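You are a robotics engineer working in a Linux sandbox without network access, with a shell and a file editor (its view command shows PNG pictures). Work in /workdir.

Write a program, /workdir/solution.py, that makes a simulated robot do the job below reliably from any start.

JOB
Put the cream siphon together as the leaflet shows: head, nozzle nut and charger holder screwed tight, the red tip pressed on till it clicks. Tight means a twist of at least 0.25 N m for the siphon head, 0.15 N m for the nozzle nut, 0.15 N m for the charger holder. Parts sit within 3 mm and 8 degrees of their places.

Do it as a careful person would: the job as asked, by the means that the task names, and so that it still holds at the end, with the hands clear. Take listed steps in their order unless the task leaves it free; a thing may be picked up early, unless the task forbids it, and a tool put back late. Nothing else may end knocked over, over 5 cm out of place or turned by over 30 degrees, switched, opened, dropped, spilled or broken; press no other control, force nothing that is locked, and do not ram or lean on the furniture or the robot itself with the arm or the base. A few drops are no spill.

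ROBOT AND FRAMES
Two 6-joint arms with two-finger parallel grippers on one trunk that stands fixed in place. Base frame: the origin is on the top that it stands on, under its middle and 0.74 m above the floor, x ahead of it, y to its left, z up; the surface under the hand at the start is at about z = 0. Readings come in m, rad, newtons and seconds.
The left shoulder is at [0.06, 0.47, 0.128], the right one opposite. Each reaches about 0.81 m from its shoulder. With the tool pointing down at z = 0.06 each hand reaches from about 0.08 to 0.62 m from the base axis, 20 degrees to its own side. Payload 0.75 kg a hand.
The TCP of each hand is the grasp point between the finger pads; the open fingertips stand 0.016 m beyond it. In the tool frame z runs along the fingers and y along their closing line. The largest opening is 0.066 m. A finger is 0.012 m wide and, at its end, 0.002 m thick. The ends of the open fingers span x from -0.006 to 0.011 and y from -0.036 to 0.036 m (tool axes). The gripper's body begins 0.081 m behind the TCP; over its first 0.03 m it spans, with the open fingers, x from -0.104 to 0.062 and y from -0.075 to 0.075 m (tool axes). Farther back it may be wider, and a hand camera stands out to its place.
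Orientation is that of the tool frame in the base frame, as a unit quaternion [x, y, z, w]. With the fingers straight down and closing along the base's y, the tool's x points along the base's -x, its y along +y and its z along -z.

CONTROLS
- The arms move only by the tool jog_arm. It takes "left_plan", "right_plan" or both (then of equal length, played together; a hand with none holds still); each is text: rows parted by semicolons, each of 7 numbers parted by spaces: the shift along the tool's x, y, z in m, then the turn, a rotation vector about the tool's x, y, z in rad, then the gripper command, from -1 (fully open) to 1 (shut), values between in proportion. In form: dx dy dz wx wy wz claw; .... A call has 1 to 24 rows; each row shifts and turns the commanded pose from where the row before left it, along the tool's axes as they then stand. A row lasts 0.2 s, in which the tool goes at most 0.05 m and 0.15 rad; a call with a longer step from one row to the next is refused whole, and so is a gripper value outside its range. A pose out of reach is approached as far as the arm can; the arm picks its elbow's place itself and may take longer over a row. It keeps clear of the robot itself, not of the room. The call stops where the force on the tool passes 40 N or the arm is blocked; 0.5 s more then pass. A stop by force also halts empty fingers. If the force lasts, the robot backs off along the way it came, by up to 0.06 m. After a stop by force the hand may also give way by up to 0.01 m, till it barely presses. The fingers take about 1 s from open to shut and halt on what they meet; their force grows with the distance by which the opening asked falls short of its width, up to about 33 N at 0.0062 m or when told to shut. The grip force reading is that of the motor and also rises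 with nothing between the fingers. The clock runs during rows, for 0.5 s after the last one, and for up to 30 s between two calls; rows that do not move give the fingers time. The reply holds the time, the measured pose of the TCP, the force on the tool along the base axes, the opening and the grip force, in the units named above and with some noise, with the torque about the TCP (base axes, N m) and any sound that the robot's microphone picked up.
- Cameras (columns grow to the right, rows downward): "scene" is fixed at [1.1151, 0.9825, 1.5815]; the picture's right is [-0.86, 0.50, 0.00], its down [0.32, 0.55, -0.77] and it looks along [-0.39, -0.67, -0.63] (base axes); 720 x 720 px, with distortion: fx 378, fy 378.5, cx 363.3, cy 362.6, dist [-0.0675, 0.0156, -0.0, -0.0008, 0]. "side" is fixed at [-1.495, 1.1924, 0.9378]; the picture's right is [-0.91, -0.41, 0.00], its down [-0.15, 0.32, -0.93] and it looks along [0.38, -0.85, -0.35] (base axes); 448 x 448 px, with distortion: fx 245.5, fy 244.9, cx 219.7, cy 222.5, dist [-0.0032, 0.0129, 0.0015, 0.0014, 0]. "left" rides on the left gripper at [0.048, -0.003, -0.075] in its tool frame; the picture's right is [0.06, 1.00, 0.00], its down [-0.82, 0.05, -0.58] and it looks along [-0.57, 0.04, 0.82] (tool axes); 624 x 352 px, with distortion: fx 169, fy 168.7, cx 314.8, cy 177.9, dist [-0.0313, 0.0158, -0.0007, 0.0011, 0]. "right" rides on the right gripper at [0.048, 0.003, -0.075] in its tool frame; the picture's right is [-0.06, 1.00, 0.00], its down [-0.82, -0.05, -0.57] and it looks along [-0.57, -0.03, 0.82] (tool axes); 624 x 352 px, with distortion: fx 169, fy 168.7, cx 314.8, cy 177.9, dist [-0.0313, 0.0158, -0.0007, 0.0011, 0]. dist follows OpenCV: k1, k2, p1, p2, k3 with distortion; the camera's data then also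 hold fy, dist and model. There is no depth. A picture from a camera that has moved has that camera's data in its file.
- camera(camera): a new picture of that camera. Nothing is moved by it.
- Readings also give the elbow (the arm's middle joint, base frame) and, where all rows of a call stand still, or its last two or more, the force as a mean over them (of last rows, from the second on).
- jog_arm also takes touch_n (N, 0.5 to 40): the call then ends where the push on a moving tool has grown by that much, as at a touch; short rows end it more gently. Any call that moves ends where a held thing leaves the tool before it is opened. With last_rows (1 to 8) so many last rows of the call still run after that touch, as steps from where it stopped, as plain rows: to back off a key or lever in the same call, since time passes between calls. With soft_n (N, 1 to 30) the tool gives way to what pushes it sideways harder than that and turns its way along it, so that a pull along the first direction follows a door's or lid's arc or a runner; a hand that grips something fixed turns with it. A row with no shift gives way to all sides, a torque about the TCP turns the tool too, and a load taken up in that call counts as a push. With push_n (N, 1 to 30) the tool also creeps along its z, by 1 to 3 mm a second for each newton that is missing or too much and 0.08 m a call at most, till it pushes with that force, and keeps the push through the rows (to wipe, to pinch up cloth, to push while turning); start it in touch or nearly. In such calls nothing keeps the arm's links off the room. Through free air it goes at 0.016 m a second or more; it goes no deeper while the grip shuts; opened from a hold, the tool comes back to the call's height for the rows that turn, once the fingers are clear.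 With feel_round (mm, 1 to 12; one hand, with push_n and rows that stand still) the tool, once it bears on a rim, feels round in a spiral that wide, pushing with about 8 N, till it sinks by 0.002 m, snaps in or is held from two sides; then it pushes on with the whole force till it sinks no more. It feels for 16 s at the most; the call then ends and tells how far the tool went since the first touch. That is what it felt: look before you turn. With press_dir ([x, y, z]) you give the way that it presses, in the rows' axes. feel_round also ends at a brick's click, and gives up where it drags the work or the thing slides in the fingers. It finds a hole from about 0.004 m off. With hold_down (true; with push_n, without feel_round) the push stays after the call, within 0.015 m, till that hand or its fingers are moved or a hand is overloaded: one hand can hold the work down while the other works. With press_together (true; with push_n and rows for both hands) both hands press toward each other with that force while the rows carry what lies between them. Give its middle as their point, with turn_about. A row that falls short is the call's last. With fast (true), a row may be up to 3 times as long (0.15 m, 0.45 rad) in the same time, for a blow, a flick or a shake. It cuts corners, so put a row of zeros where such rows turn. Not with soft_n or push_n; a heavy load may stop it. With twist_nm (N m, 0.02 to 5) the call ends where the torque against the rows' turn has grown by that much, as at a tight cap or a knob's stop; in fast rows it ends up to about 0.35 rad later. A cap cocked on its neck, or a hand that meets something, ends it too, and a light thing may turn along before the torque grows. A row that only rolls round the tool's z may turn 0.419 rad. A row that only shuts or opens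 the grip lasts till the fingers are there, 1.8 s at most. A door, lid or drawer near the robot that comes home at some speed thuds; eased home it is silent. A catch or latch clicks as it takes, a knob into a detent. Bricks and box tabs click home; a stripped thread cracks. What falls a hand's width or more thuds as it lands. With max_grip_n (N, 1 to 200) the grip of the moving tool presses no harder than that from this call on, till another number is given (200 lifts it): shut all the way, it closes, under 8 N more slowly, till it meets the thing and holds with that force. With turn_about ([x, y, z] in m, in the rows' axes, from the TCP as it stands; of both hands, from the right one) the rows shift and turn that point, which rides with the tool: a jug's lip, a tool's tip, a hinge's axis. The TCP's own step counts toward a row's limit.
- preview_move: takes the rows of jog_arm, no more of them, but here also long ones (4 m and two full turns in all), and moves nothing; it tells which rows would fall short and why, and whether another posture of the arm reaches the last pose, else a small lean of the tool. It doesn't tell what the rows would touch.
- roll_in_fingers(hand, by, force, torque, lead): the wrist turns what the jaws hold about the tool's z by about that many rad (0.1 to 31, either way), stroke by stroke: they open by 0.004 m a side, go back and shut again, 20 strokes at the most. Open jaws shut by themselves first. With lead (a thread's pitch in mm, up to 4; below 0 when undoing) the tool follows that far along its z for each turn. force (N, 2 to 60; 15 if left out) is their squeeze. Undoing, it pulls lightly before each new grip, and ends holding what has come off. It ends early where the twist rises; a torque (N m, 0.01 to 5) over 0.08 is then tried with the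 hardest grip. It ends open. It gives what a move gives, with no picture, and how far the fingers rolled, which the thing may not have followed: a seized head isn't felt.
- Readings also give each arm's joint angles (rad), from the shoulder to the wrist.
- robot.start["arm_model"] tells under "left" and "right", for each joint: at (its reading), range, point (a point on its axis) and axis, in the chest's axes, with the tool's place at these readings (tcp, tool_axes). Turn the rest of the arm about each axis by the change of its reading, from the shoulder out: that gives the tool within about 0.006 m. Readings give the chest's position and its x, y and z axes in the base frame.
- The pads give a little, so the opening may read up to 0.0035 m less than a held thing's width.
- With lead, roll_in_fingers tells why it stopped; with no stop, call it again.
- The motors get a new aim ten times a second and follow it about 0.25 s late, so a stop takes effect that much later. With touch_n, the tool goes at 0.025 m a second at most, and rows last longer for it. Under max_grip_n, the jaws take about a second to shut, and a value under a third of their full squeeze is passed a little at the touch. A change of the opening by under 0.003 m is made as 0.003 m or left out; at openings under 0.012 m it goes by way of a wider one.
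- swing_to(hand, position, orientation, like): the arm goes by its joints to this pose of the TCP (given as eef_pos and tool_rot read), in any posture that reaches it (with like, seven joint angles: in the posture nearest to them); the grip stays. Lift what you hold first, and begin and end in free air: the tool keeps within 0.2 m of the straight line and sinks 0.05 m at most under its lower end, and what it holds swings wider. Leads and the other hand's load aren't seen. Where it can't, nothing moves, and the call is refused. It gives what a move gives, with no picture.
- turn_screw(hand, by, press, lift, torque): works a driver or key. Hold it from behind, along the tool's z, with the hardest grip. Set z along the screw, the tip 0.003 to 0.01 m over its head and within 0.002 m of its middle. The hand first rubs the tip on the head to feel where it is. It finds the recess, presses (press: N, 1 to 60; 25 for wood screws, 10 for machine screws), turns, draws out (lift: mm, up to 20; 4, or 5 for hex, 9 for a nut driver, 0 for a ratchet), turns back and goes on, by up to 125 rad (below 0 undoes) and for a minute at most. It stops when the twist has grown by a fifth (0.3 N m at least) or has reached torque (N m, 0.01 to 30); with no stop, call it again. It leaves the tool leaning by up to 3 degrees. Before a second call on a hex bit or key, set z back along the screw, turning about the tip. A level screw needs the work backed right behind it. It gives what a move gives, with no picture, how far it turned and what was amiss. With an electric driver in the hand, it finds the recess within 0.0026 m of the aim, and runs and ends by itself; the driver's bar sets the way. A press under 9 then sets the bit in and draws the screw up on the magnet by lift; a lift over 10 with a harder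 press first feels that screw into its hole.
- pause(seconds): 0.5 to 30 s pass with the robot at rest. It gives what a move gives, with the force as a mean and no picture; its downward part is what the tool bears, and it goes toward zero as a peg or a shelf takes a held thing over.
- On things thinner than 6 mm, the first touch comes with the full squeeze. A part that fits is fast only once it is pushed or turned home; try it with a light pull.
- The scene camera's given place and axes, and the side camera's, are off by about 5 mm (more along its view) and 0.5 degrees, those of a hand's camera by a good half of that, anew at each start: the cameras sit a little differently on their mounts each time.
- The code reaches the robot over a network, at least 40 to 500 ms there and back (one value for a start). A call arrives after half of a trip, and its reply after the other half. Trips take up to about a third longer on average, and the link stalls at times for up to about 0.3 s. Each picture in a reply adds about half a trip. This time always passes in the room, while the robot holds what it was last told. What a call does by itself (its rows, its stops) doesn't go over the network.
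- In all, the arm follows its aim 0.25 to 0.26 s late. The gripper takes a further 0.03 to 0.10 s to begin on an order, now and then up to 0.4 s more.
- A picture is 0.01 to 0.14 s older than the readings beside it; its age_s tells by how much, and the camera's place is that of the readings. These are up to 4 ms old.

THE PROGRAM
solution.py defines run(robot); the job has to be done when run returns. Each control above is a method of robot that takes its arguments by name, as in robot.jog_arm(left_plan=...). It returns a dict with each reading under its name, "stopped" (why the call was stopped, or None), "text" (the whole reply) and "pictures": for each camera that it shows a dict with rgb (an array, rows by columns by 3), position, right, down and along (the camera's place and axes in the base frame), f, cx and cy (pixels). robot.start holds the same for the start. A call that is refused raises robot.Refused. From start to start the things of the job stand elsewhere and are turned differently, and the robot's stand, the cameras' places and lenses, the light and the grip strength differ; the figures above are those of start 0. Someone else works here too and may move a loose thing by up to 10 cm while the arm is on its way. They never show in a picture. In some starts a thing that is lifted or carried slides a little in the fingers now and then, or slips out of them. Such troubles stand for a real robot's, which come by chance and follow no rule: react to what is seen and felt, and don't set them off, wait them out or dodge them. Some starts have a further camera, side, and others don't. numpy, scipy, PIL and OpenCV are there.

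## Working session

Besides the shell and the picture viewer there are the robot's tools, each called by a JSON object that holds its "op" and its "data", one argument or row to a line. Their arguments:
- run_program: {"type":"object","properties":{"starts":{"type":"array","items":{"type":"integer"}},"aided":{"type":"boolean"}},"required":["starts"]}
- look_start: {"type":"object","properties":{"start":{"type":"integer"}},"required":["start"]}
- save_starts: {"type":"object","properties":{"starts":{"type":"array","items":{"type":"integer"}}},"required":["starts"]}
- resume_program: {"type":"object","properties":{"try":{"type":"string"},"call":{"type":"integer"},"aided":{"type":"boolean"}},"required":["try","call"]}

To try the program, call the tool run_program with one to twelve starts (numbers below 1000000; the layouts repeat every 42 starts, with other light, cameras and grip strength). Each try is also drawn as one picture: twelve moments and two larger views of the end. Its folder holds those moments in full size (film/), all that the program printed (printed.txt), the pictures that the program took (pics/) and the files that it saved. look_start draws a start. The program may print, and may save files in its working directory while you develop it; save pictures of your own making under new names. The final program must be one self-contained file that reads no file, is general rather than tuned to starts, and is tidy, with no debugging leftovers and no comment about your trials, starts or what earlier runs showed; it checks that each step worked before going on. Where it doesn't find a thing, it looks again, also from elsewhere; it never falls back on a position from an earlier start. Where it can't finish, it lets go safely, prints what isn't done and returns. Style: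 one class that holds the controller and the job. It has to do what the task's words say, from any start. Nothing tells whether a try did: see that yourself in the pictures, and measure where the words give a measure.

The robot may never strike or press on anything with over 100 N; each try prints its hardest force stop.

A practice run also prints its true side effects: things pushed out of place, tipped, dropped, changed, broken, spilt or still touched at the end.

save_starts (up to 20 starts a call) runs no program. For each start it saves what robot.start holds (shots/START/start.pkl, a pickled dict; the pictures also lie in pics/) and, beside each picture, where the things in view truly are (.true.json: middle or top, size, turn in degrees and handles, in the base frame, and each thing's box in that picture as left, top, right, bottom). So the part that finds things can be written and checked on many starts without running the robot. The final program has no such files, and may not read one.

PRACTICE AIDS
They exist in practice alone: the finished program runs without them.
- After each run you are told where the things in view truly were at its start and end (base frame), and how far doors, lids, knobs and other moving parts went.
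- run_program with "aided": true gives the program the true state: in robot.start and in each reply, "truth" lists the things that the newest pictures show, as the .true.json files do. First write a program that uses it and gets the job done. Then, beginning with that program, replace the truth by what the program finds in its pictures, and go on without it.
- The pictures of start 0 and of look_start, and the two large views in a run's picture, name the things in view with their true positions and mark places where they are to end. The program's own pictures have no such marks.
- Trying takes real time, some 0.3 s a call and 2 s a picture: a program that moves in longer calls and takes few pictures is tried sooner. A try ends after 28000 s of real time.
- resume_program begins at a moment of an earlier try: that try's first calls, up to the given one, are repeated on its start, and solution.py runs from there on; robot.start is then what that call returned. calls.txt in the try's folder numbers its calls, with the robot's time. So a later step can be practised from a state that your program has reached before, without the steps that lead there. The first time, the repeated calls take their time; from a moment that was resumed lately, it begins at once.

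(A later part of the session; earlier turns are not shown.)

```bash
cd /workdir && cat src/c_seek.py src/e_see.py
```

```text
# ---------------------------------------------------------------- seeking parts on the table

SPOT = 0.003  # the map of the table in which parts are sought
SPOTS = np.stack(np.meshgrid(np.arange(-0.09, 0.66, SPOT), np.arange(-0.6, 0.6, SPOT), [0.0], indexing="ij"), -1)[:, :, 0]
TINTS = ("blue", "yellow", "red", "pink", "black", "steel", "busy", "green", "board")
# The patches that each part makes: tint, size, and the heights over the table at which to look (mm).
LOOKS = {"tip": [("red", 7, (8, 19))], "gasket": [("blue", 16, (8, 19))], "holder": [("black", 12, (13, 24))],
         "bottle": [("busy", 18, (142,)), ("black", 18, (13,))], "head": [("steel", 18, (32, 44))],
         "piston": [("yellow", 4, (8, 13, 24, 32))], "charger": [("pink", 6, (8, 19, 44))], "nut": [("steel", 8, (13, 24))]}


def ramp(values, none, full):
    return np.clip((values - none) / (full - none), 0, 1)


def table_colours(view):
    """The logarithms of the colours that the picture shows on the middle of the table."""
    points = SPOTS[60:180:6, 80:320:6].reshape(-1, 3)
    return np.log(sample(view.smooth, project(view.lens, view.camera, points)) + 5)[in_sight(view, points)]


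def tint_maps(view, wood):
    """How much each pixel has of each tint, judged against the colour of the wood; last, whether it is free of the hands."""
    if "tints" not in view.maps:
        colours = np.log(view.smooth + 5) - np.float32(wood)
        red, yellow = colours[..., 0] - colours[..., 1], colours[..., 1] - colours[..., 2]
        light = colours.mean(2) - float(np.median(np.r_[(table_colours(view) - wood).mean(1), 0]))
        gx, gy = (cv2.Sobel(light, cv2.CV_32F, *order, scale=0.125) for order in ((1, 0), (0, 1)))
        xx, xy, yy = (cv2.GaussianBlur(m, (0, 0), 2.0) for m in (gx * gx, gx * gy, gy * gy))
        busy = ramp(np.sqrt(np.abs(xx + yy - np.hypot(xx - yy, 2 * xy)) / 2), 0.012, 0.05)
        grid = np.dstack(np.meshgrid(*(np.arange(2.5, size, 6) for size in view.lens.size)))
        free = in_sight(view, apply(view.camera, 0.6 * rays_of(view.lens, grid)), 4).reshape(grid.shape[:2])
        view.maps["tints"] = np.uint8(255 * np.dstack([
            ramp(red + yellow, -0.5, -0.75) * ramp(light, 0.3, 0.1), ramp(yellow, 0.16, 0.3) * ramp(np.abs(red), 0.3, 0.2), ramp(red, 0.3, 0.45),
            ramp(red - yellow, 0.15, 0.23) * ramp(red, 0.33, 0.25), ramp(light, -0.2, -0.5) * ramp(np.abs(red + 0.1), 0.3, 0.2),
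            (ramp(red + yellow, -0.18, -0.36) + busy) / 2, busy, ramp(red - yellow, -0.2, -0.35) * ramp(red, -0.15, -0.3),
            ramp(yellow, -0.2, 0.2) * ramp(red, -0.2, 0), cv2.resize(np.float32(free), tuple(view.lens.size)) > 0.99]))
    return view.maps["tints"]


def votes(views, woods, points):
    """For a sheet of points, the mean of each tint over the pictures that show them."""
    total = 0
    for view in views:
        pixels = np.round(project(view.lens, view.camera, points)).clip(0, view.lens.size - 1).astype(int)
        tints = np.float32(tint_maps(view, woods[view.hand])[pixels[..., 1], pixels[..., 0]]) / 255
        inside = ((pixels > 0) & (pixels < view.lens.size - 1)).all(-1)
        total = total + tints * np.float32(tints[..., -1] * inside * 0.3 / length(points - view.camera[:3, 3]).clip(0.25))[..., None]
    return dict(zip(TINTS + ("weight",), np.moveaxis(np.dstack([total[..., :-1] / (total[..., -1:] + 0.6), total[..., -1]]), -1, 0)))


def patches(shares, size):
    """How plainly a patch of this size (m) stands out from all round it."""
    smooth = ndimage.gaussian_filter(shares, 0.7 * size / SPOT)
    return smooth - ndimage.grey_opening(smooth, 2 * int(2.2 * size / SPOT + 2) + 1)


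def board_pose(shares):
    """The place of the rectangle whose inside differs most from its outside, just by its edge."""
    best = (-np.inf,)
    middle = (np.array(shares.shape[::-1]) - 1) / 2
    for angle in np.radians(np.arange(0, 180, 1.0)):
        size = max(shares.shape)
        R = turn(2, -angle)[:2, :2]
        warp = np.column_stack([R, middle - R @ (size / 2, size / 2)])
        turned = cv2.warpAffine(shares, warp, (size, size), flags=cv2.WARP_INVERSE_MAP | cv2.INTER_LINEAR, borderMode=cv2.BORDER_REPLICATE)
        sizes = [2 * np.round(BOARD_SIZE[::-1] / SPOT / 2 - 0.5).astype(int) + 1 + grow for grow in (-8, 0, 8)]
        sums = np.diff([cv2.boxFilter(turned, -1, tuple(box), normalize=False) for box in sizes], axis=0)
        inner, outer = sums / np.diff(np.prod(sizes, 1))[:, None, None]
        _, contrast, _, spot = cv2.minMaxLoc(inner - outer)
        best = max(best, (contrast, angle, *(warp @ (*spot, 1))[::-1]))
    return pose(turn(2, best[1]), SPOTS[0, 0] + SPOT * np.array([*best[2:], 0]))


def peaks(name, layers, allowed):
    """The spots that look most like the part, best first, with how much they do."""
    likeness = np.mean([np.max([patches(layers(z)[tint], size * MM) for z in heights], 0) for tint, size, heights in LOOKS[name]], 0) * allowed
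    for _ in range(8):
        top = np.unravel_index(likeness.argmax(), likeness.shape)
        strength = likeness[top]
        if strength < 0.08:
            return
        around = length(SPOTS - SPOTS[top])
        labels = ndimage.label((likeness > 0.6 * strength) & (around < max(0.03, min(HEIGHT[name], 0.06))))[0]
        patch = labels == labels[top]
        yield np.average(SPOTS[patch], 0, likeness[patch]), strength
        likeness[ndimage.binary_dilation(patch, iterations=3)] = 0


def attitudes(name):
    """The ways in which the part can rest on something level: its axes, and the height of its middle."""
    headings, half = np.arange(16) * np.pi / 8, HEIGHT[name] / 2
    ways = [(turn(2, heading), half) for heading in (headings if name == "head" else [0])]
    if name in ("gasket", "piston", "holder"):
        ways.append((turn(0, np.pi), half))
    if name in ("piston", "nut", "charger", "holder", "tip"):
        ways += [(turn(2, heading) @ turn(1, np.pi / 2), RADIUS[name]) for heading in headings]
    return ways


def lowest(name, place):
    rings = SHAPES[name][0].rings
    return place[2, 3] + (rings[:, 1] * place[2, 2] - rings[:, 0] * length(place[2, :2])).min()


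def tint_share(name, place, views, woods, screens):
    """How much of the part's surface, as far as the pictures show it, has the part's tint. Steel may mirror any."""
    tint = LOOKS[name][0][0]
    if tint == "steel":
        return 1.0
    r, z = SHAPES[name][0].walls[:, :2, None].transpose(1, 0, 2)
    angles = np.arange(24) * np.pi / 12
    points = apply(place, np.dstack([r * np.cos(angles), r * np.sin(angles), z + 0 * angles]).reshape(-1, 3))
    shares = [0.0]
    for view in views:
        x, y = np.round(project(view.lens, view.camera, points[unhidden(view, points, {**screens, name: place})])).astype(int).T
        shares += list(tint_maps(view, woods[view.hand])[y, x, TINTS.index(tint)] / 255)
    return np.mean(shares)


def bore_shows(place, views):
    """How plainly the pictures show a dark bore in the holder's first end; negative where they show that end shut."""
    evidence = 0.0
    disc = apply(place, [(0, 0, 0)] + [(0.005 * np.cos(a), 0.005 * np.sin(a), 0) for a in range(6)])
    wall = apply(place, np.outer(np.linspace(0.015, 0.06, 7), UP))
    for view in views:
        toward = view.camera[:3, 3] - disc[0]
        facing = -unit(toward) @ place[:3, 2]
        side = wall + RADIUS["holder"] * unit(toward - place[:3, 2] * (toward @ place[:3, 2]))
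        side = side[in_sight(view, side)]
        if facing > 0.3 and len(side) > 1 and in_sight(view, disc).all():
            end, flank = (np.median(sample(view.smooth, project(view.lens, view.camera, points))) + 3 for points in (disc, side))
            evidence += (ramp(end / flank, 0.85, 0.5) * 2 - 1) * ramp(facing / length(toward), 1.0, 5.0)
    return evidence


    def take_stock(self):
        """Calibrates the arms, and finds the board, the parts and what stands round them."""
        views = self.survey()
        self.read_room(views, self.calibrate(views))

    def read_room(self, views, points):
        self.woods = {hand: np.median(np.vstack([table_colours(view) for view in views if view.hand == hand]), 0) for hand in self.arms}
        tints = votes(views, self.woods, SPOTS + BOARD * UP)
        self.board = board_pose(tints["board"])
        self.set_relief(np.zeros(MAP_X.shape))
        self.seek(LOOKS, views)
        for name, side in (("nest", 1), ("other nest", -1)):
            found = self.match(name, apply(self.board, side * NEST), views)
            self.places.update(found.parts if found else {})
        gap = np.median([lowest(name, place) - BOARD * (self.past_board(middle_of(name, place)) < 0) for name, place in self.places.items()] + [0])
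        self.note("gap", gap)
        self.places = moved(self.places, pose(p=-gap * UP))
        for arm in self.arms.values():
            arm.errors[12:15] -= gap * UP
        self.map_room(points - gap * UP, tints["green"] > 0.3)

    def best_views(self, views, point, count, things):
        """The nearest pictures in which nothing hides the point."""
        def cost(view):
            line = point + np.outer(np.linspace(0, 1, 60), view.camera[:3, 3] - point)
            return length(line[-1] - point) + sum(distance_to(name, place, line).min() < 0.005 for name, place in things.items())
        return sorted((view for view in views if in_sight(view, point[None], margin=8)[0]), key=cost)[:count]

    def match(self, name, spot, views):
        """The best fit of the part, in any way that it can rest, near a spot of the table."""
        things = {other: place for other, place in self.without(name).items() if distance_to(other, place, spot) < HEIGHT[other] + 0.03}
        views = self.best_views(views, spot + (BOARD + min(HEIGHT[name] / 2, 2 * RADIUS[name])) * UP, 7, things)
        edge = self.past_board(spot)
        outward = unit([self.past_board(spot + MM * e) - edge for e in np.eye(3)])
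        guesses = []
        for R, height in attitudes(name) if views else ():
            reach = RADIUS[name] * abs(R[2, 2]) + HEIGHT[name] / 2 * abs(R[:, 2] @ outward)
            by_edge = abs(edge) < reach + 0.008
            for slope in (0, min(0.45, 0.8 * BOARD / reach)) if by_edge and reach > 0.012 else (0,):
                axes = rotation(slope * np.cross(UP, outward)) @ R
                guess = pose(axes, spot + (height + BOARD * (0.5 if by_edge else edge < 0)) * UP - axes[:, 2] * HEIGHT[name] / 2)
                shift, score = search({name: guess}, views[:4], {}, 0.008 + 0.5 * RADIUS[name], 0.004 + 0.004 * by_edge)
                guesses.append((score, shifted(guess, shift)))
        guesses.sort(key=lambda guess: -guess[0])
        places = [place for _, place in guesses[:3]]
        places += [end_over_end(name, place) for place in places[:1] if abs(place[2, 2]) < 0.6]
        if name == "holder":
            places = [max(place, end_over_end(name, place), key=lambda way: bore_shows(way, views)) for place in places]
        fits = [fit([group({name: place}, 0.004, 0.06, 0.15)], views, things, 0.0004 if len(views) > 3 else 0.0012, (5, 3, 2))[0] for place in places]
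        self.note("   match", name, spot, [(round(float(g.score), 2), round(float(g.parts[name][2, 2]), 1)) for g in fits])
        fits = [found for found in fits if not any(within(other, place, found.pivot, 0.002) for other, place in things.items())]
        return max(fits, key=lambda found: found.score, default=None)

    def seek(self, names, views, near=None):
        """Finds loose parts in the pictures, if asked only near a point; returns those that were not found."""
        layers = cache(lambda z: votes(views, self.woods, SPOTS + z * MM * UP))
        missing = []
        for name in names:
            allowed = self.from_relief(SPOTS + 0.015 * UP) > 0.002
            allowed &= near is None or length((SPOTS - near)[..., :2]) < 0.16
            for other, place in self.without(name).items():
                allowed &= ~within(other, place, SPOTS + middle_of(other, place)[2] * UP, 0.003) | (place[2, 3] > 0.1)
            best = (-np.inf, None)
            for spot, strength in peaks(name, layers, allowed):
                found = self.match(name, spot, views)
                if found and found.score > FOUND and found.score + strength / 3 > best[0]:
                    best = (found.score + strength / 3, found)
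                    if found.score > SURE:
                        break
            if best[1]:
                self.places[name] = best[1].parts[name]
                self.note("found", name, best[1].score, middle_of(name, self.places[name]), self.places[name][:3, 2])
            else:
                missing.append(name)
        return missing

    def map_room(self, points, cloth):
        """Takes what stands higher than the board, and is no part, for an obstacle."""
        points = points[(points[:, 2] > 0.04) & (points[:, 2] < 0.3)]
        for name, place in self.places.items():
            points = points[distance_to(name, place, points) > 0.025]
        for hand in self.arms:
            (centres,), radii = self.balls(hand, self.rest_angles(hand))
            points = points[(length(points[:, None] - centres) - radii).min(1) > 0.03]
        points = points[(length(points[:, :2]) > 0.1) & (length(np.abs(points[:, :2]) - SHOULDER[:2]) > 0.15)]
        from_leaflet = self.leaflet(points)
        points = points[from_leaflet(points) > 0.025]
        heights = np.zeros(MAP_X.shape)
        heights[tuple(np.round((SPOTS[cloth] - MAP_CORNER) / CELL).astype(int).T[:2])] = 0.08
        for x, y, z in points[cKDTree(points).query_ball_point(points, 0.04, return_length=True) >= 3]:
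            near = np.hypot(MAP_X - x, MAP_Y - y) < 0.02
            heights[near] = np.maximum(heights[near], z + 0.01)
        self.set_relief(ndimage.grey_closing(heights, 9))
        self.field = np.minimum(self.field, np.float32(from_leaflet(MAP)))
        self.note("relief", len(points))

    def leaflet(self, points):
        """The distance from the leaflet, as a function of points. The leaflet is the steep sheet that most of the given points lie on."""
        points = points[points[:, 0] > 0.25]
        if len(points) < 10:
            return lambda spots: np.ones(spots.shape[:-1])
        a, b, c = points[self.random.integers(len(points), size=(3, 500))]
        normals = unit(np.cross(b - a, c - a))
        on = (np.abs(((points - a[:, None]) * normals[:, None]).sum(-1)) < 0.006) & (length(normals[:, :2]) > 0.7)[:, None]
        points = points[on[on.sum(1).argmax()]]
        points = points[length(points - np.median(points, 0)) < 0.35]
        middle = points.mean(0)
        front = np.linalg.svd(points - middle, full_matrices=False)[2][2]
        front, along = -np.sign(front[0]) * front, unit(np.cross(front, UP))
        ends = np.percentile(points @ along, (1, 99))
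        half = np.ptp(ends) / 2 + np.clip(LEAFLET[0] - np.ptp(ends), 0.02, 0.08)
        self.note("leaflet", len(points), middle, front, along, ends, half)
        return lambda spots: np.maximum(np.maximum((spots - middle) @ front, spots[..., 2] - LEAFLET[1]), np.abs(spots @ along - ends.mean()) - half)

    def vantage(self, hand, marks, near, heights, unlike=(), facing=(0, 0, 0), room=0.025):
        """Readings from which the hand's camera sees the marks, from about that near and from another side than before."""
        arm, n = self.arms[hand], 4000
        middle = marks.mean(0)
        rise, bearing = self.random.uniform(*heights, n), self.random.uniform(-np.pi, np.pi, n)
        away = np.column_stack([np.cos(rise) * np.cos(bearing), np.cos(rise) * np.sin(bearing), np.sin(rise)])
        far = near * self.random.uniform(1, 2.2, n)
        aside = self.random.uniform((-0.5, -0.55), (0.5, 0.45), (n, 2))
        cameras = frame(-away, np.cross(-away, UP)) @ turn(2, self.random.uniform(-np.pi, np.pi, n))
        cameras = cameras @ np.swapaxes(frame(np.column_stack([aside, np.ones(n)])), 1, 2)
        tools = pose(cameras, middle + away * far[:, None]) @ invert(true_mount(arm.errors, arm.mount))
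        q, cost = self.reachable(hand, tools[:, None])
        q = q[:, 0]
        cost += 2.5 * np.log(far / near) + 0.3 * length(aside) - 3 * (away @ facing).clip(max=0.7)
        for eye in unlike:
            cost += 2.0 * np.abs(away @ unit(eye - middle)) ** 4
        order = np.argsort(cost)[:np.isfinite(cost).sum()]
        for batch in np.array_split(order, len(order) // 40 + 1):
            for i in batch[self.clearance(hand, q[batch], sink=-0.02) > room] if len(batch) else ():
                view = self.view_from(hand, q=q[i])
                hidden = ~in_sight(view, marks, margin=6)
                for name, place in self.places.items():
                    if length(apply(invert(place), middle)[:2]) > RADIUS[name]:
                        line = middle + np.outer(np.linspace(0, 1, 40), view.camera[:3, 3] - middle)
                        hidden |= distance_to(name, place, line).min() < 0.008
                corners = not hidden.any() and self.plan(hand, q[i])
                if corners:
                    return corners
        return None

    def look_at(self, hand, marks, near, heights, unlike=(), facing=(0, 0, 0)):
        corners = self.vantage(hand, marks, near, heights, unlike, facing)
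        if corners is None:
            return None
        self.travel(hand, corners[-1], corners)
        return self.look(hand)

    def look_round(self, name, place, count, near, heights=(0.55, 1.2), views=()):
        """More pictures of a place where a part should be, each from another side."""
        views = list(views)
        marks = apply(place, [(0, 0, 0), (0, 0, HEIGHT[name])] + [(RADIUS[name] * np.cos(a), RADIUS[name] * np.sin(a), HEIGHT[name] / 2) for a in range(6)])
        hands = sorted(self.arms, key=lambda hand: -SIDE[hand] * place[1, 3])
        for _ in range(count):
            facing = -place[:3, 2] * (name == "holder" and not views and abs(place[2, 2]) < 0.6)
            for hand in hands:
                view = self.look_at(hand, marks, near, heights, [view.camera[:3, 3] for view in views], facing)
                if view:
                    views.append(view)
                    break
        return views

    def locate(self, name):
        """Finds the exact place of a part on the table; seeks it round about, then on the whole table, if it is no longer there."""
        for needed in (SURE - 0.05, FOUND + 0.03, FOUND):
            if name in self.places:
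                place = self.places[name]
                spot = middle_of(name, place) * (1, 1, 0)
                views = self.look_round(name, place, 2, 0.1 + HEIGHT[name] / 2)
                found = self.match(name, spot, views)
                if found and found.score > needed:
                    self.places.update(found.parts)
                    return
                if not self.seek([name], self.look_round(name, place, 3, 0.22, views=views[1:]), spot):
                    continue
                del self.places[name]
            self.seek([name], self.survey())
        raise self.Trouble(f"the {name} is nowhere to be seen")

    # ------------------------------------------------------------ the siphon so far

    def stand(self, place):
        """Takes the bottle to stand upright at this place, with its parts on it. Its x axis counts as that of the head."""
        heading = np.arctan2(place[1, 0], place[0, 0])
        self.places["bottle"] = pose(turn(2, heading), middle_of("bottle", place) - HEIGHT["bottle"] / 2 * UP)
        for name, height in list(self.built.items())[1:]:
            self.places[name] = self.seat(name, height)

    def seat(self, name, height=None):
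        """The frame on the part's axis at this height on its base, or at the mouth that it goes into or over."""
        seat = SEATS[name]
        return self.places[seat.base] @ pose(p=seat.axis + (height or seat.mouth) * UP)

    def refit_built(self, views, spins=(0.0,), **lead):
        """Fits all that is put together as one thing, also when turned by these angles."""
        parts, foot = {name: self.places[name] for name in self.built}, self.places["bottle"][:3, 3]
        shift = search(parts, views, {}, 0.01)[0]
        starts = [parts] + [moved(parts, shifted(about(foot, spin * UP), shift)) for spin in spins]
        found, = best_of([fit([group(start, (0.003, 0.003, 0.001), 0.0, 0.08 * ("head" in parts))], views, slack=0.001 * (len(views) > 1))
                          for start in starts], **lead)
        self.note("refit built", found.score, (found.parts["bottle"] - self.places["bottle"])[:3, 3] * 1000, rotvec((found.parts["bottle"] @ invert(self.places["bottle"]))[:3, :3])[2])
        if found.score < FOUND:
            raise self.Trouble("the bottle is not where it stood")
        self.stand(found.parts["bottle"])

    def find_siphon(self):
        """Finds where the bottle stands, and how its head is turned."""
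        spins = np.arange(20 if "head" in self.built else 1) * np.pi / 10
        for lost in ("bottle" not in self.places, True):
            if lost:
                self.locate("bottle")
            self.stand(self.places["bottle"])
            with suppress(self.Trouble):
                self.refit_built(self.look_round("bottle", self.places["bottle"], 2, 0.19, (0.5, 0.9)), spins)
                if "head" in self.built:
                    self.refit_built(self.look_round("head", self.places["head"], 2, 0.12, (0.5, 1.0)), spins, lead=0.0)
                return
        raise self.Trouble("the bottle is not seen standing")

    def fit_with_top(self, name, places, views, shift, tilt, lead, **pivot):
        """Fits a part together with the top of the siphon; the first picture's hand sets the frame.

        The part is expected at the first of the places, within about that shift and tilt; any other fit must be better by the lead.
        Returns its place, the share of its outline that lies on edges, and whether it has its own colour there."""
        below = {other: self.places[other] for other in self.built if other != name}
        top = {other: place for other, place in below.items() if other not in ("bottle", "gasket") or "head" not in below}
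        base = next(iter(top))

        def fitted(place, top, views, tilt=tilt):
            groups = [group({name: place}, shift, tilt, 0.06 * (name == "head"), **pivot), group(top, 0.002, 0.0, 0.02 * ("head" in top))]
            part, fixed = fit(groups, views, below, 0.003 * (np.arange(len(views)) > 0))
            part.tint = tint_share(name, part.parts[name], part.views, self.woods, {**below, **fixed.parts})
            return groups

        shown = sought(top, views[:1], {name: places[0]}, 0.008)
        agreed = views[:1] + [nudged(view, -search(shown, [view], {name: places[0]}, 0.012, 0.008)[0]) for view in views[1:]]
        first = best_of([fitted(places[0], top, views), fitted(places[0], shown, agreed)])
        shown, agreed = first[1].parts, first[1].views
        starts = [sought({name: place}, agreed, {**below, **shown}, 0.008, 0.008)[name] for place in places]
        expected = best_of([first, fitted(starts[0], shown, agreed)])
        part, fixed = best_of([expected] + [fitted(start, shown, agreed, 0.05) for start in [*starts, *places]], lead)
        self.note("fit", name, part.score, (middle_of(name, part.parts[name]) - middle_of(name, places[0])) * 1000, "top", fixed.score, (fixed.parts[base] - top[base])[:3, 3] * 1000, "eye", (fixed.views[-1].camera - views[-1].camera)[:3, 3] * 1000, "tint", part.tint, "other" * (part is not expected[0]))
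        self.note_fit(part.score, fixed.views, part.tint)
        if fixed.score < FOUND - 0.05:
            raise self.Trouble("the bottle is not where it stood")
        self.stand(fixed.parts[base] @ invert(top[base]) @ self.places["bottle"])
        return part.parts[name], part.score, part.tint > 0.3

    def inspect(self, name, views=None):
        """Looks whether the part is on its seat, and books it as built or not. Tells how far it is from home."""
        seat = SEATS[name]
        guess = self.seat(name, self.built.get(name, seat.loose))
        views = views or self.look_round(name, guess, 2, 0.09 + HEIGHT[name] / 2, (0.2, 0.7))
        guesses = [guess, shifted(guess, 0.004 * UP), self.seat(name, seat.mouth - 0.001)]
        if name == "head":
            guesses = pose(frame(UP, self.places.get(name, guess)[:3, 0]) @ turn(2, np.arange(20) * np.pi / 10), guess[:3, 3])
        if name == "gasket":
            guesses += [guesses[1] @ pose(rotation(slant * axis)) for axis in turn(2, np.arange(8) * np.pi / 4)[:, 0] for slant in (0.14, 0.36)]
        place, score, tinted = self.fit_with_top(name, guesses, views, (0.001, 0.001, 0.003), 0.02, 0.03)
        off = apply(invert(self.seat(name, seat.home)), middle_of(name, place)) - HEIGHT[name] / 2 * UP
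        askew = np.arccos(min(place[2, 2], 1.0))
        self.note("inspect", name, score, off * 1000, askew)
        sits = length(off[:2]) < 0.0028 and askew < min(0.16, 0.0024 / RADIUS[name])
        sits &= -0.0035 < off[2] < seat.loose - seat.home + (0.0075 if name in DRIVES else 0.0022)
        if tinted and score > FOUND + 0.04 and (sits or name in self.driven):
            self.built[name] = float(np.clip(seat.home + off[2], seat.home, seat.loose + 0.003 * (name == "tip")))
            self.stand(pose(frame(UP, (place if name == "head" else self.places["bottle"])[:3, 0]), self.places["bottle"][:3, 3]))
            return off[2] if sits else np.inf
        self.built.pop(name, None)
        if tinted and score > SURE - 0.03 and off[2] > -0.0035:
            self.places[name] = place
        elif self.on_siphon(name):
            del self.places[name]
        return np.inf

    def on_siphon(self, name):
        return name in self.places and self.places[name][2, 3] > 0.11
```

```bash
cd /workdir && sed -n 1,175p src/b_parts.py
```

```text
# ---------------------------------------------------------------- the parts

SAMPLE = 0.6 * MM  # spacing of outline points
DEPTH_CELL, RIM = 0.25 * MM, 120  # the map of a solid's cross section: its cells, and how many of them lie round it


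def solid(profile, place=np.eye(4)):
    """A solid of revolution. The profile is a closed outline: radius, height (mm) and how plainly that corner shows."""
    table = np.array(profile, float)
    corners, creases = table[:, :2] * MM, table[:, 2]
    steps = np.roll(corners, -1, 0) - corners
    normals = unit(steps[:, ::-1] * (1, -1))
    rings, walls = [], []
    for corner, step, before, after, crease in zip(corners, steps, np.roll(normals, 1, 0), normals, creases):
        convex = before[0] * after[1] - before[1] * after[0] > 0
        if corner[0] > 0 and (convex or crease):
            angles = np.linspace(0, 2 * np.pi, int(2 * np.pi * corner[0] / SAMPLE), endpoint=False)
            rings.append(np.column_stack([np.tile([*corner, *before, *after, crease, convex], (len(angles), 1)), angles]))
        if after[0] > 0.05:
            count = max(1, round(length(step) / SAMPLE))
            walls.append(np.column_stack([corner + np.outer((np.arange(count) + 0.5) / count, step), np.tile(after, (count, 1))]))
    radius, low, high = corners[:, 0].max(), corners[:, 1].min(), corners[:, 1].max()
    middle = int(radius / DEPTH_CELL) + RIM
    filled = np.zeros((int((high - low) / DEPTH_CELL) + 2 * RIM, 2 * middle + 1), np.uint8)
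    for side in (1, -1):
        cv2.fillPoly(filled, [np.round(16 * ((corners * (side, 1) - (0, low)) / DEPTH_CELL + (middle, RIM))).astype(np.int32)], 1, shift=4)
    depth = (cv2.distanceTransform(filled, cv2.DIST_L2, 5) - cv2.distanceTransform(1 - filled, cv2.DIST_L2, 5))[:, middle:] * DEPTH_CELL
    return Record(place=place, rings=np.vstack(rings), walls=np.vstack(walls), depth=depth, radius=radius, low=low, high=high)


def depth_in(body, points):
    """How deep the points (in the solid's frame) lie in it; negative outside."""
    spots = np.stack([(points[..., 2] - body.low) / DEPTH_CELL + RIM, length(points[..., :2]) / DEPTH_CELL], -1)
    cells = (spots + 0.5).clip(0, np.array(body.depth.shape) - 1).astype(int)
    return body.depth[cells[..., 0], cells[..., 1]] - DEPTH_CELL * (length(spots - cells) - 1).clip(0) * 0.85


def rod(start, end, radius):
    start, end = np.array(start, float), np.array(end, float)
    size = length(end - start)
    return solid([(0, 0, 0), (radius, 0, 0), (radius, size, 0), (0, size, 0)], pose(frame(end - start, (0, 1, 0)), start * MM))


def outline(body, eye, stride):
    """Contours and creases of a solid as seen from the eye: points, tangents, outward normals, weights, contour flags."""
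    away, bearing = np.hypot(eye[0], eye[1]), np.arctan2(eye[1], eye[0])
    r, z, r0, z0, r1, z1, crease, convex, angle = body.rings[::stride].T
    across, above = away * np.cos(angle - bearing) - r, eye[2] - z
    front0, front1 = r0 * across + z0 * above > 0, r1 * across + z1 * above > 0
    contour = (front0 != front1) & (convex > 0)
    keep = contour | (front0 & front1 & (crease > 0))
    rings = np.column_stack([r, z, r0 + r1, z0 + z1, angle, np.where(contour, 1, crease), contour])[keep]
    walls = body.walls[stride // 2::stride]
    cosine = (walls[:, 0] - walls[:, 3] * (eye[2] - walls[:, 1]) / walls[:, 2]) / max(away, 1e-9)
    walls, cosine = walls[np.abs(cosine) < 1], cosine[np.abs(cosine) < 1]
    walls = [np.column_stack([walls, bearing + side * np.arccos(cosine), np.ones((len(walls), 2))]) for side in (1, -1)]
    r, z, out, rise, angle, weight, contour = np.vstack([rings, *walls]).T
    radial = np.column_stack([np.cos(angle), np.sin(angle), 0 * angle])
    normals = unit(radial * out[:, None] + UP * rise[:, None])
    tangents = np.cross(UP, radial)
    tangents[len(rings):] = np.cross(normals, tangents)[len(rings):]
    return radial * r[:, None] + UP * z[:, None], tangents, normals, weight, contour > 0


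def behind_solid(body, eye, points):
    """Which points the solid hides from the eye, all in the solid's frame."""
    rays = eye - points
    far = length(rays)
    rays = rays / far[:, None]
    flat = np.maximum((rays[:, :2] ** 2).sum(1), 1e-9)
    middle = -(points[:, :2] * rays[:, :2]).sum(1) / flat
    half = np.sqrt(np.maximum(middle ** 2 - ((points[:, :2] ** 2).sum(1) - body.radius ** 2) / flat, 0))
    ends = (np.array([[body.low], [body.high]]) - points[:, 2]) / np.where(np.abs(rays[:, 2]) < 1e-9, 1e-9, rays[:, 2])
    first = np.maximum(np.maximum(middle - half, ends.min(0)), 0)
    last = np.minimum(np.minimum(middle + half, ends.max(0)), far)
    hidden = last - first > 0.7 * MM
    along = first[hidden, None] + (last - first)[hidden, None] * np.linspace(0.1, 0.98, 26) ** 1.5
    inside = points[hidden, None] + rays[hidden, None] * along[..., None]
    hidden[hidden] = (depth_in(body, inside) > 0.55 * MM).any(1)
    return hidden


VALVE = np.array([16.0, 0.0, 0.0]) * MM  # the two bosses, in the head's frame
INLET = np.array([-15.6, 0.0, 0.0]) * MM
# Each part's z runs from the end that goes on first to the end that stays on top.
SHAPES = {
    "bottle": [solid([(0, 0, 0), (30, 0, 1), (30, 9, 1), (29.9, 107, 0), (28.5, 115, 0), (24.2, 123, 0), (24, 140, 1),
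                      (21.4, 140, 1), (21.4, 100, 0), (0, 100, 0)])],
    "gasket": [solid([(15.8, 0, 1), (20.3, 0, 1), (20.3, 8.3, 0), (23.3, 8.3, 1), (23.3, 11, 1), (15.8, 11, 1)])],
    "head": [solid([(0, 15, 0), (25, 15, 0), (25, 0, 1), (29.9, 0, 1), (29.9, 15, 0.3), (29.9, 22, 0), (26.9, 28.3, 1), (0, 28.3, 0)]),
             solid([(4.3, 26, 0), (7.1, 26, 0), (7.1, 28.3, 0.3), (7.1, 46, 1), (4.3, 46, 1)], pose(p=VALVE)),
             solid([(4.8, 26, 0), (9.2, 26, 0), (9.2, 28.3, 0.3), (9.2, 42.3, 1), (4.8, 42.3, 1)], pose(p=INLET)),
             rod((23, 0, 34), (36, 0, 35), 3), rod((35, 0, 35), (47, 0, 11), 3)],
    "piston": [solid([(0, 0, 0), (2.7, 0, 0.5), (3.5, 0.9, 0), (3.5, 17.5, 0), (5.9, 17.5, 1), (5.9, 26, 0.5), (0, 26, 0)])],
    "nut": [solid([(7.5, 0, 1), (10.7, 0, 0.3), (11.5, 0.8, 0), (11.5, 17.5, 0.4), (10.8, 21.4, 0.7), (4.7, 21.4, 0.3), (4.7, 33, 0.7),
                   (3.3, 33, 1), (3.3, 18, 0), (7.5, 18, 0)])],
    "charger": [solid([(0, 0, 0), (4.2, 0, 1), (4.2, 11, 0.3), (6.9, 14.8, 0), (8.8, 20, 0), (8.8, 56, 0), (7.7, 60.3, 0),
                       (4.5, 64, 0.3), (0, 64, 0)])],
    "holder": [solid([(10, 0, 0.6), (12.6, 0, 0.15), (13.3, 0.7, 0), (13.3, 65.5, 0), (10.5, 72, 0.1), (0, 72, 0), (0, 69, 0), (10, 69, 0)])],
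    "tip": [solid([(4.7, 0, 1), (7.7, 0, 0.7), (7.7, 16, 0), (9.1, 25.7, 0), (7.9, 32.8, 0), (5.5, 37.6, 0.5), (4.5, 37.6, 1)])],
    "nest": [solid([(4.5, 0, 0), (16, 0, 0.5), (16, 14, 0.7), (4.5, 14, 1)])],
}
SHAPES["other nest"] = SHAPES["nest"]
SHAPES["siphon"] = [rod((0, 0, 0), (0, 0, 225), 32)]  # about the room that it takes when put together
SHAPES["sweep"] = [rod((0, 0, 128), (0, 0, 230), 55), rod((0, 0, 230), (0, 0, 400), 115)]  # what the screwing hand needs over the bottle
HEIGHT = {name: solids[0].high for name, solids in SHAPES.items()}
RADIUS = {name: solids[0].radius for name, solids in SHAPES.items()}


def taken(height, depth, width, force, tilt, level, aside=0.0):
    return Record(height=height * MM, depth=depth * MM, width=width * MM, force=force, tilt=tilt, level=level, aside=aside * MM)


# Where the pads meet each part's axis and how far that is from the fingertips, its width there (mm), the squeeze (N),
# how far the hand may tilt when the part stands (rad), and how much a tilt counts against the grasp.
GRIPS = {"bottle": taken(133, 7, 48, 200, 0.9, 1.5), "gasket": taken(9.6, 3.6, 8, 8, 0.6, 1.0, 19.3), "head": taken(13, 8, 59.8, 200, 0.7, 0.5),
         "piston": taken(22, 3.5, 11.8, 28, 0.9, 0.0), "nut": taken(12, 8, 23, 28, 0.9, 0.0), "charger": taken(44, 7, 17.6, 28, 0.9, 0.0),
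         "holder": taken(48, 9, 27, 28, 0.9, 0.0), "tip": taken(10, 5.5, 15.4, 12, 0.9, 0.0)}


def seated(base, axis, mouth, depth, entered, loose, home, push=3.0):
    return Record(base=base, axis=axis, mouth=mouth * MM, depth=depth * MM, entered=entered * MM, loose=loose * MM, home=home * MM, push=push)


# The parts in the leaflet's order: what each goes on and where; the height of the mouth there; how far the hand lowers it from the
# mouth, and how far at least; the height of its end when it lies loose and when it is home (mm); the push that sets it on (N).
SEATS = {"gasket": seated("bottle", 0 * UP, 140, 5, 1.9, 132, 132), "head": seated("bottle", 0 * UP, 142.7, 10, 5, 134, 128, 4.5),
         "piston": seated("head", VALVE, 46, 16, 4, 30, 30), "nut": seated("head", VALVE, 56, 16, 5, 40, 37),
         "charger": seated("head", INLET, 42.3, 11, 5, 32, 32), "holder": seated("head", INLET, 96, 57, 18, 39, 33),
         "tip": seated("nut", 0 * UP, 33.5, 6, 2, 29, 22, 6.0)}
# How the hand takes a part from above to drive it home: where the pads meet it and how far that is from the fingertips (m); for a thread
# also how far the hand rises to turn back, the pitch (m), the squeeze while it runs free (N) and the twist that counts as tight (N m).
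DRIVES = {"head": Record(height=0.015, depth=0.008, lift=0.04, pitch=0.002, squeeze=8, tight=0.25),
          "nut": Record(height=0.014, depth=0.007, lift=0.0, pitch=0.001, squeeze=12, tight=0.15),
          "holder": Record(height=0.06, depth=0.008, lift=0.0, pitch=0.0015, squeeze=12, tight=0.15),
          "tip": Record(height=0.029, depth=0.002)}


def centred(place, grip):
    """The place of a part in the tool's frame once the pads have squared it up between them."""
    middle, axis = apply(place, grip.height * UP), unit(place[:3, 2] * (1, 0, 1))
    middle[1] = np.sign(middle[1]) * grip.aside
    return pose(frame(axis, place[:3, 0]), middle - grip.height * axis)


def distance_to(name, place, points):
    """About how far the points are from a part."""
    return -np.max([depth_in(body, apply(invert(place @ body.place), points)) for body in SHAPES[name]], 0)


def part_balls(name):
    radius, height = RADIUS[name], HEIGHT[name]
    size = min(radius, height / 2)
    ring = [(0, 0)] if size > 0.9 * radius else [(np.cos(a), np.sin(a)) for a in np.arange(10) * np.pi / 5]
    levels = np.linspace(size, height - size, int(np.ceil((height - 2 * size) / size)) + 1)
    balls = [((radius - size) * x, (radius - size) * y, z, 1.15 * size) for x, y in ring for z in levels]
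    extras = [(*apply(body.place, (0, 0, z)), 1.4 * body.radius) for body in SHAPES[name][1:] for z in (body.low, body.high)]
    return np.array(balls + extras)


def middle_of(name, place):
    return apply(place, (0, 0, HEIGHT[name] / 2))


def within(name, place, points, margin):
    """Which points lie in the cylinder round a part, made larger by the margin."""
    local = apply(invert(place), points)
    return (length(local[..., :2]) < RADIUS[name] + margin) & (np.abs(local[..., 2] - HEIGHT[name] / 2) < HEIGHT[name] / 2 + margin)


def moved(parts, M):
    return {name: M @ place for name, place in parts.items()}


def end_over_end(name, place):
```

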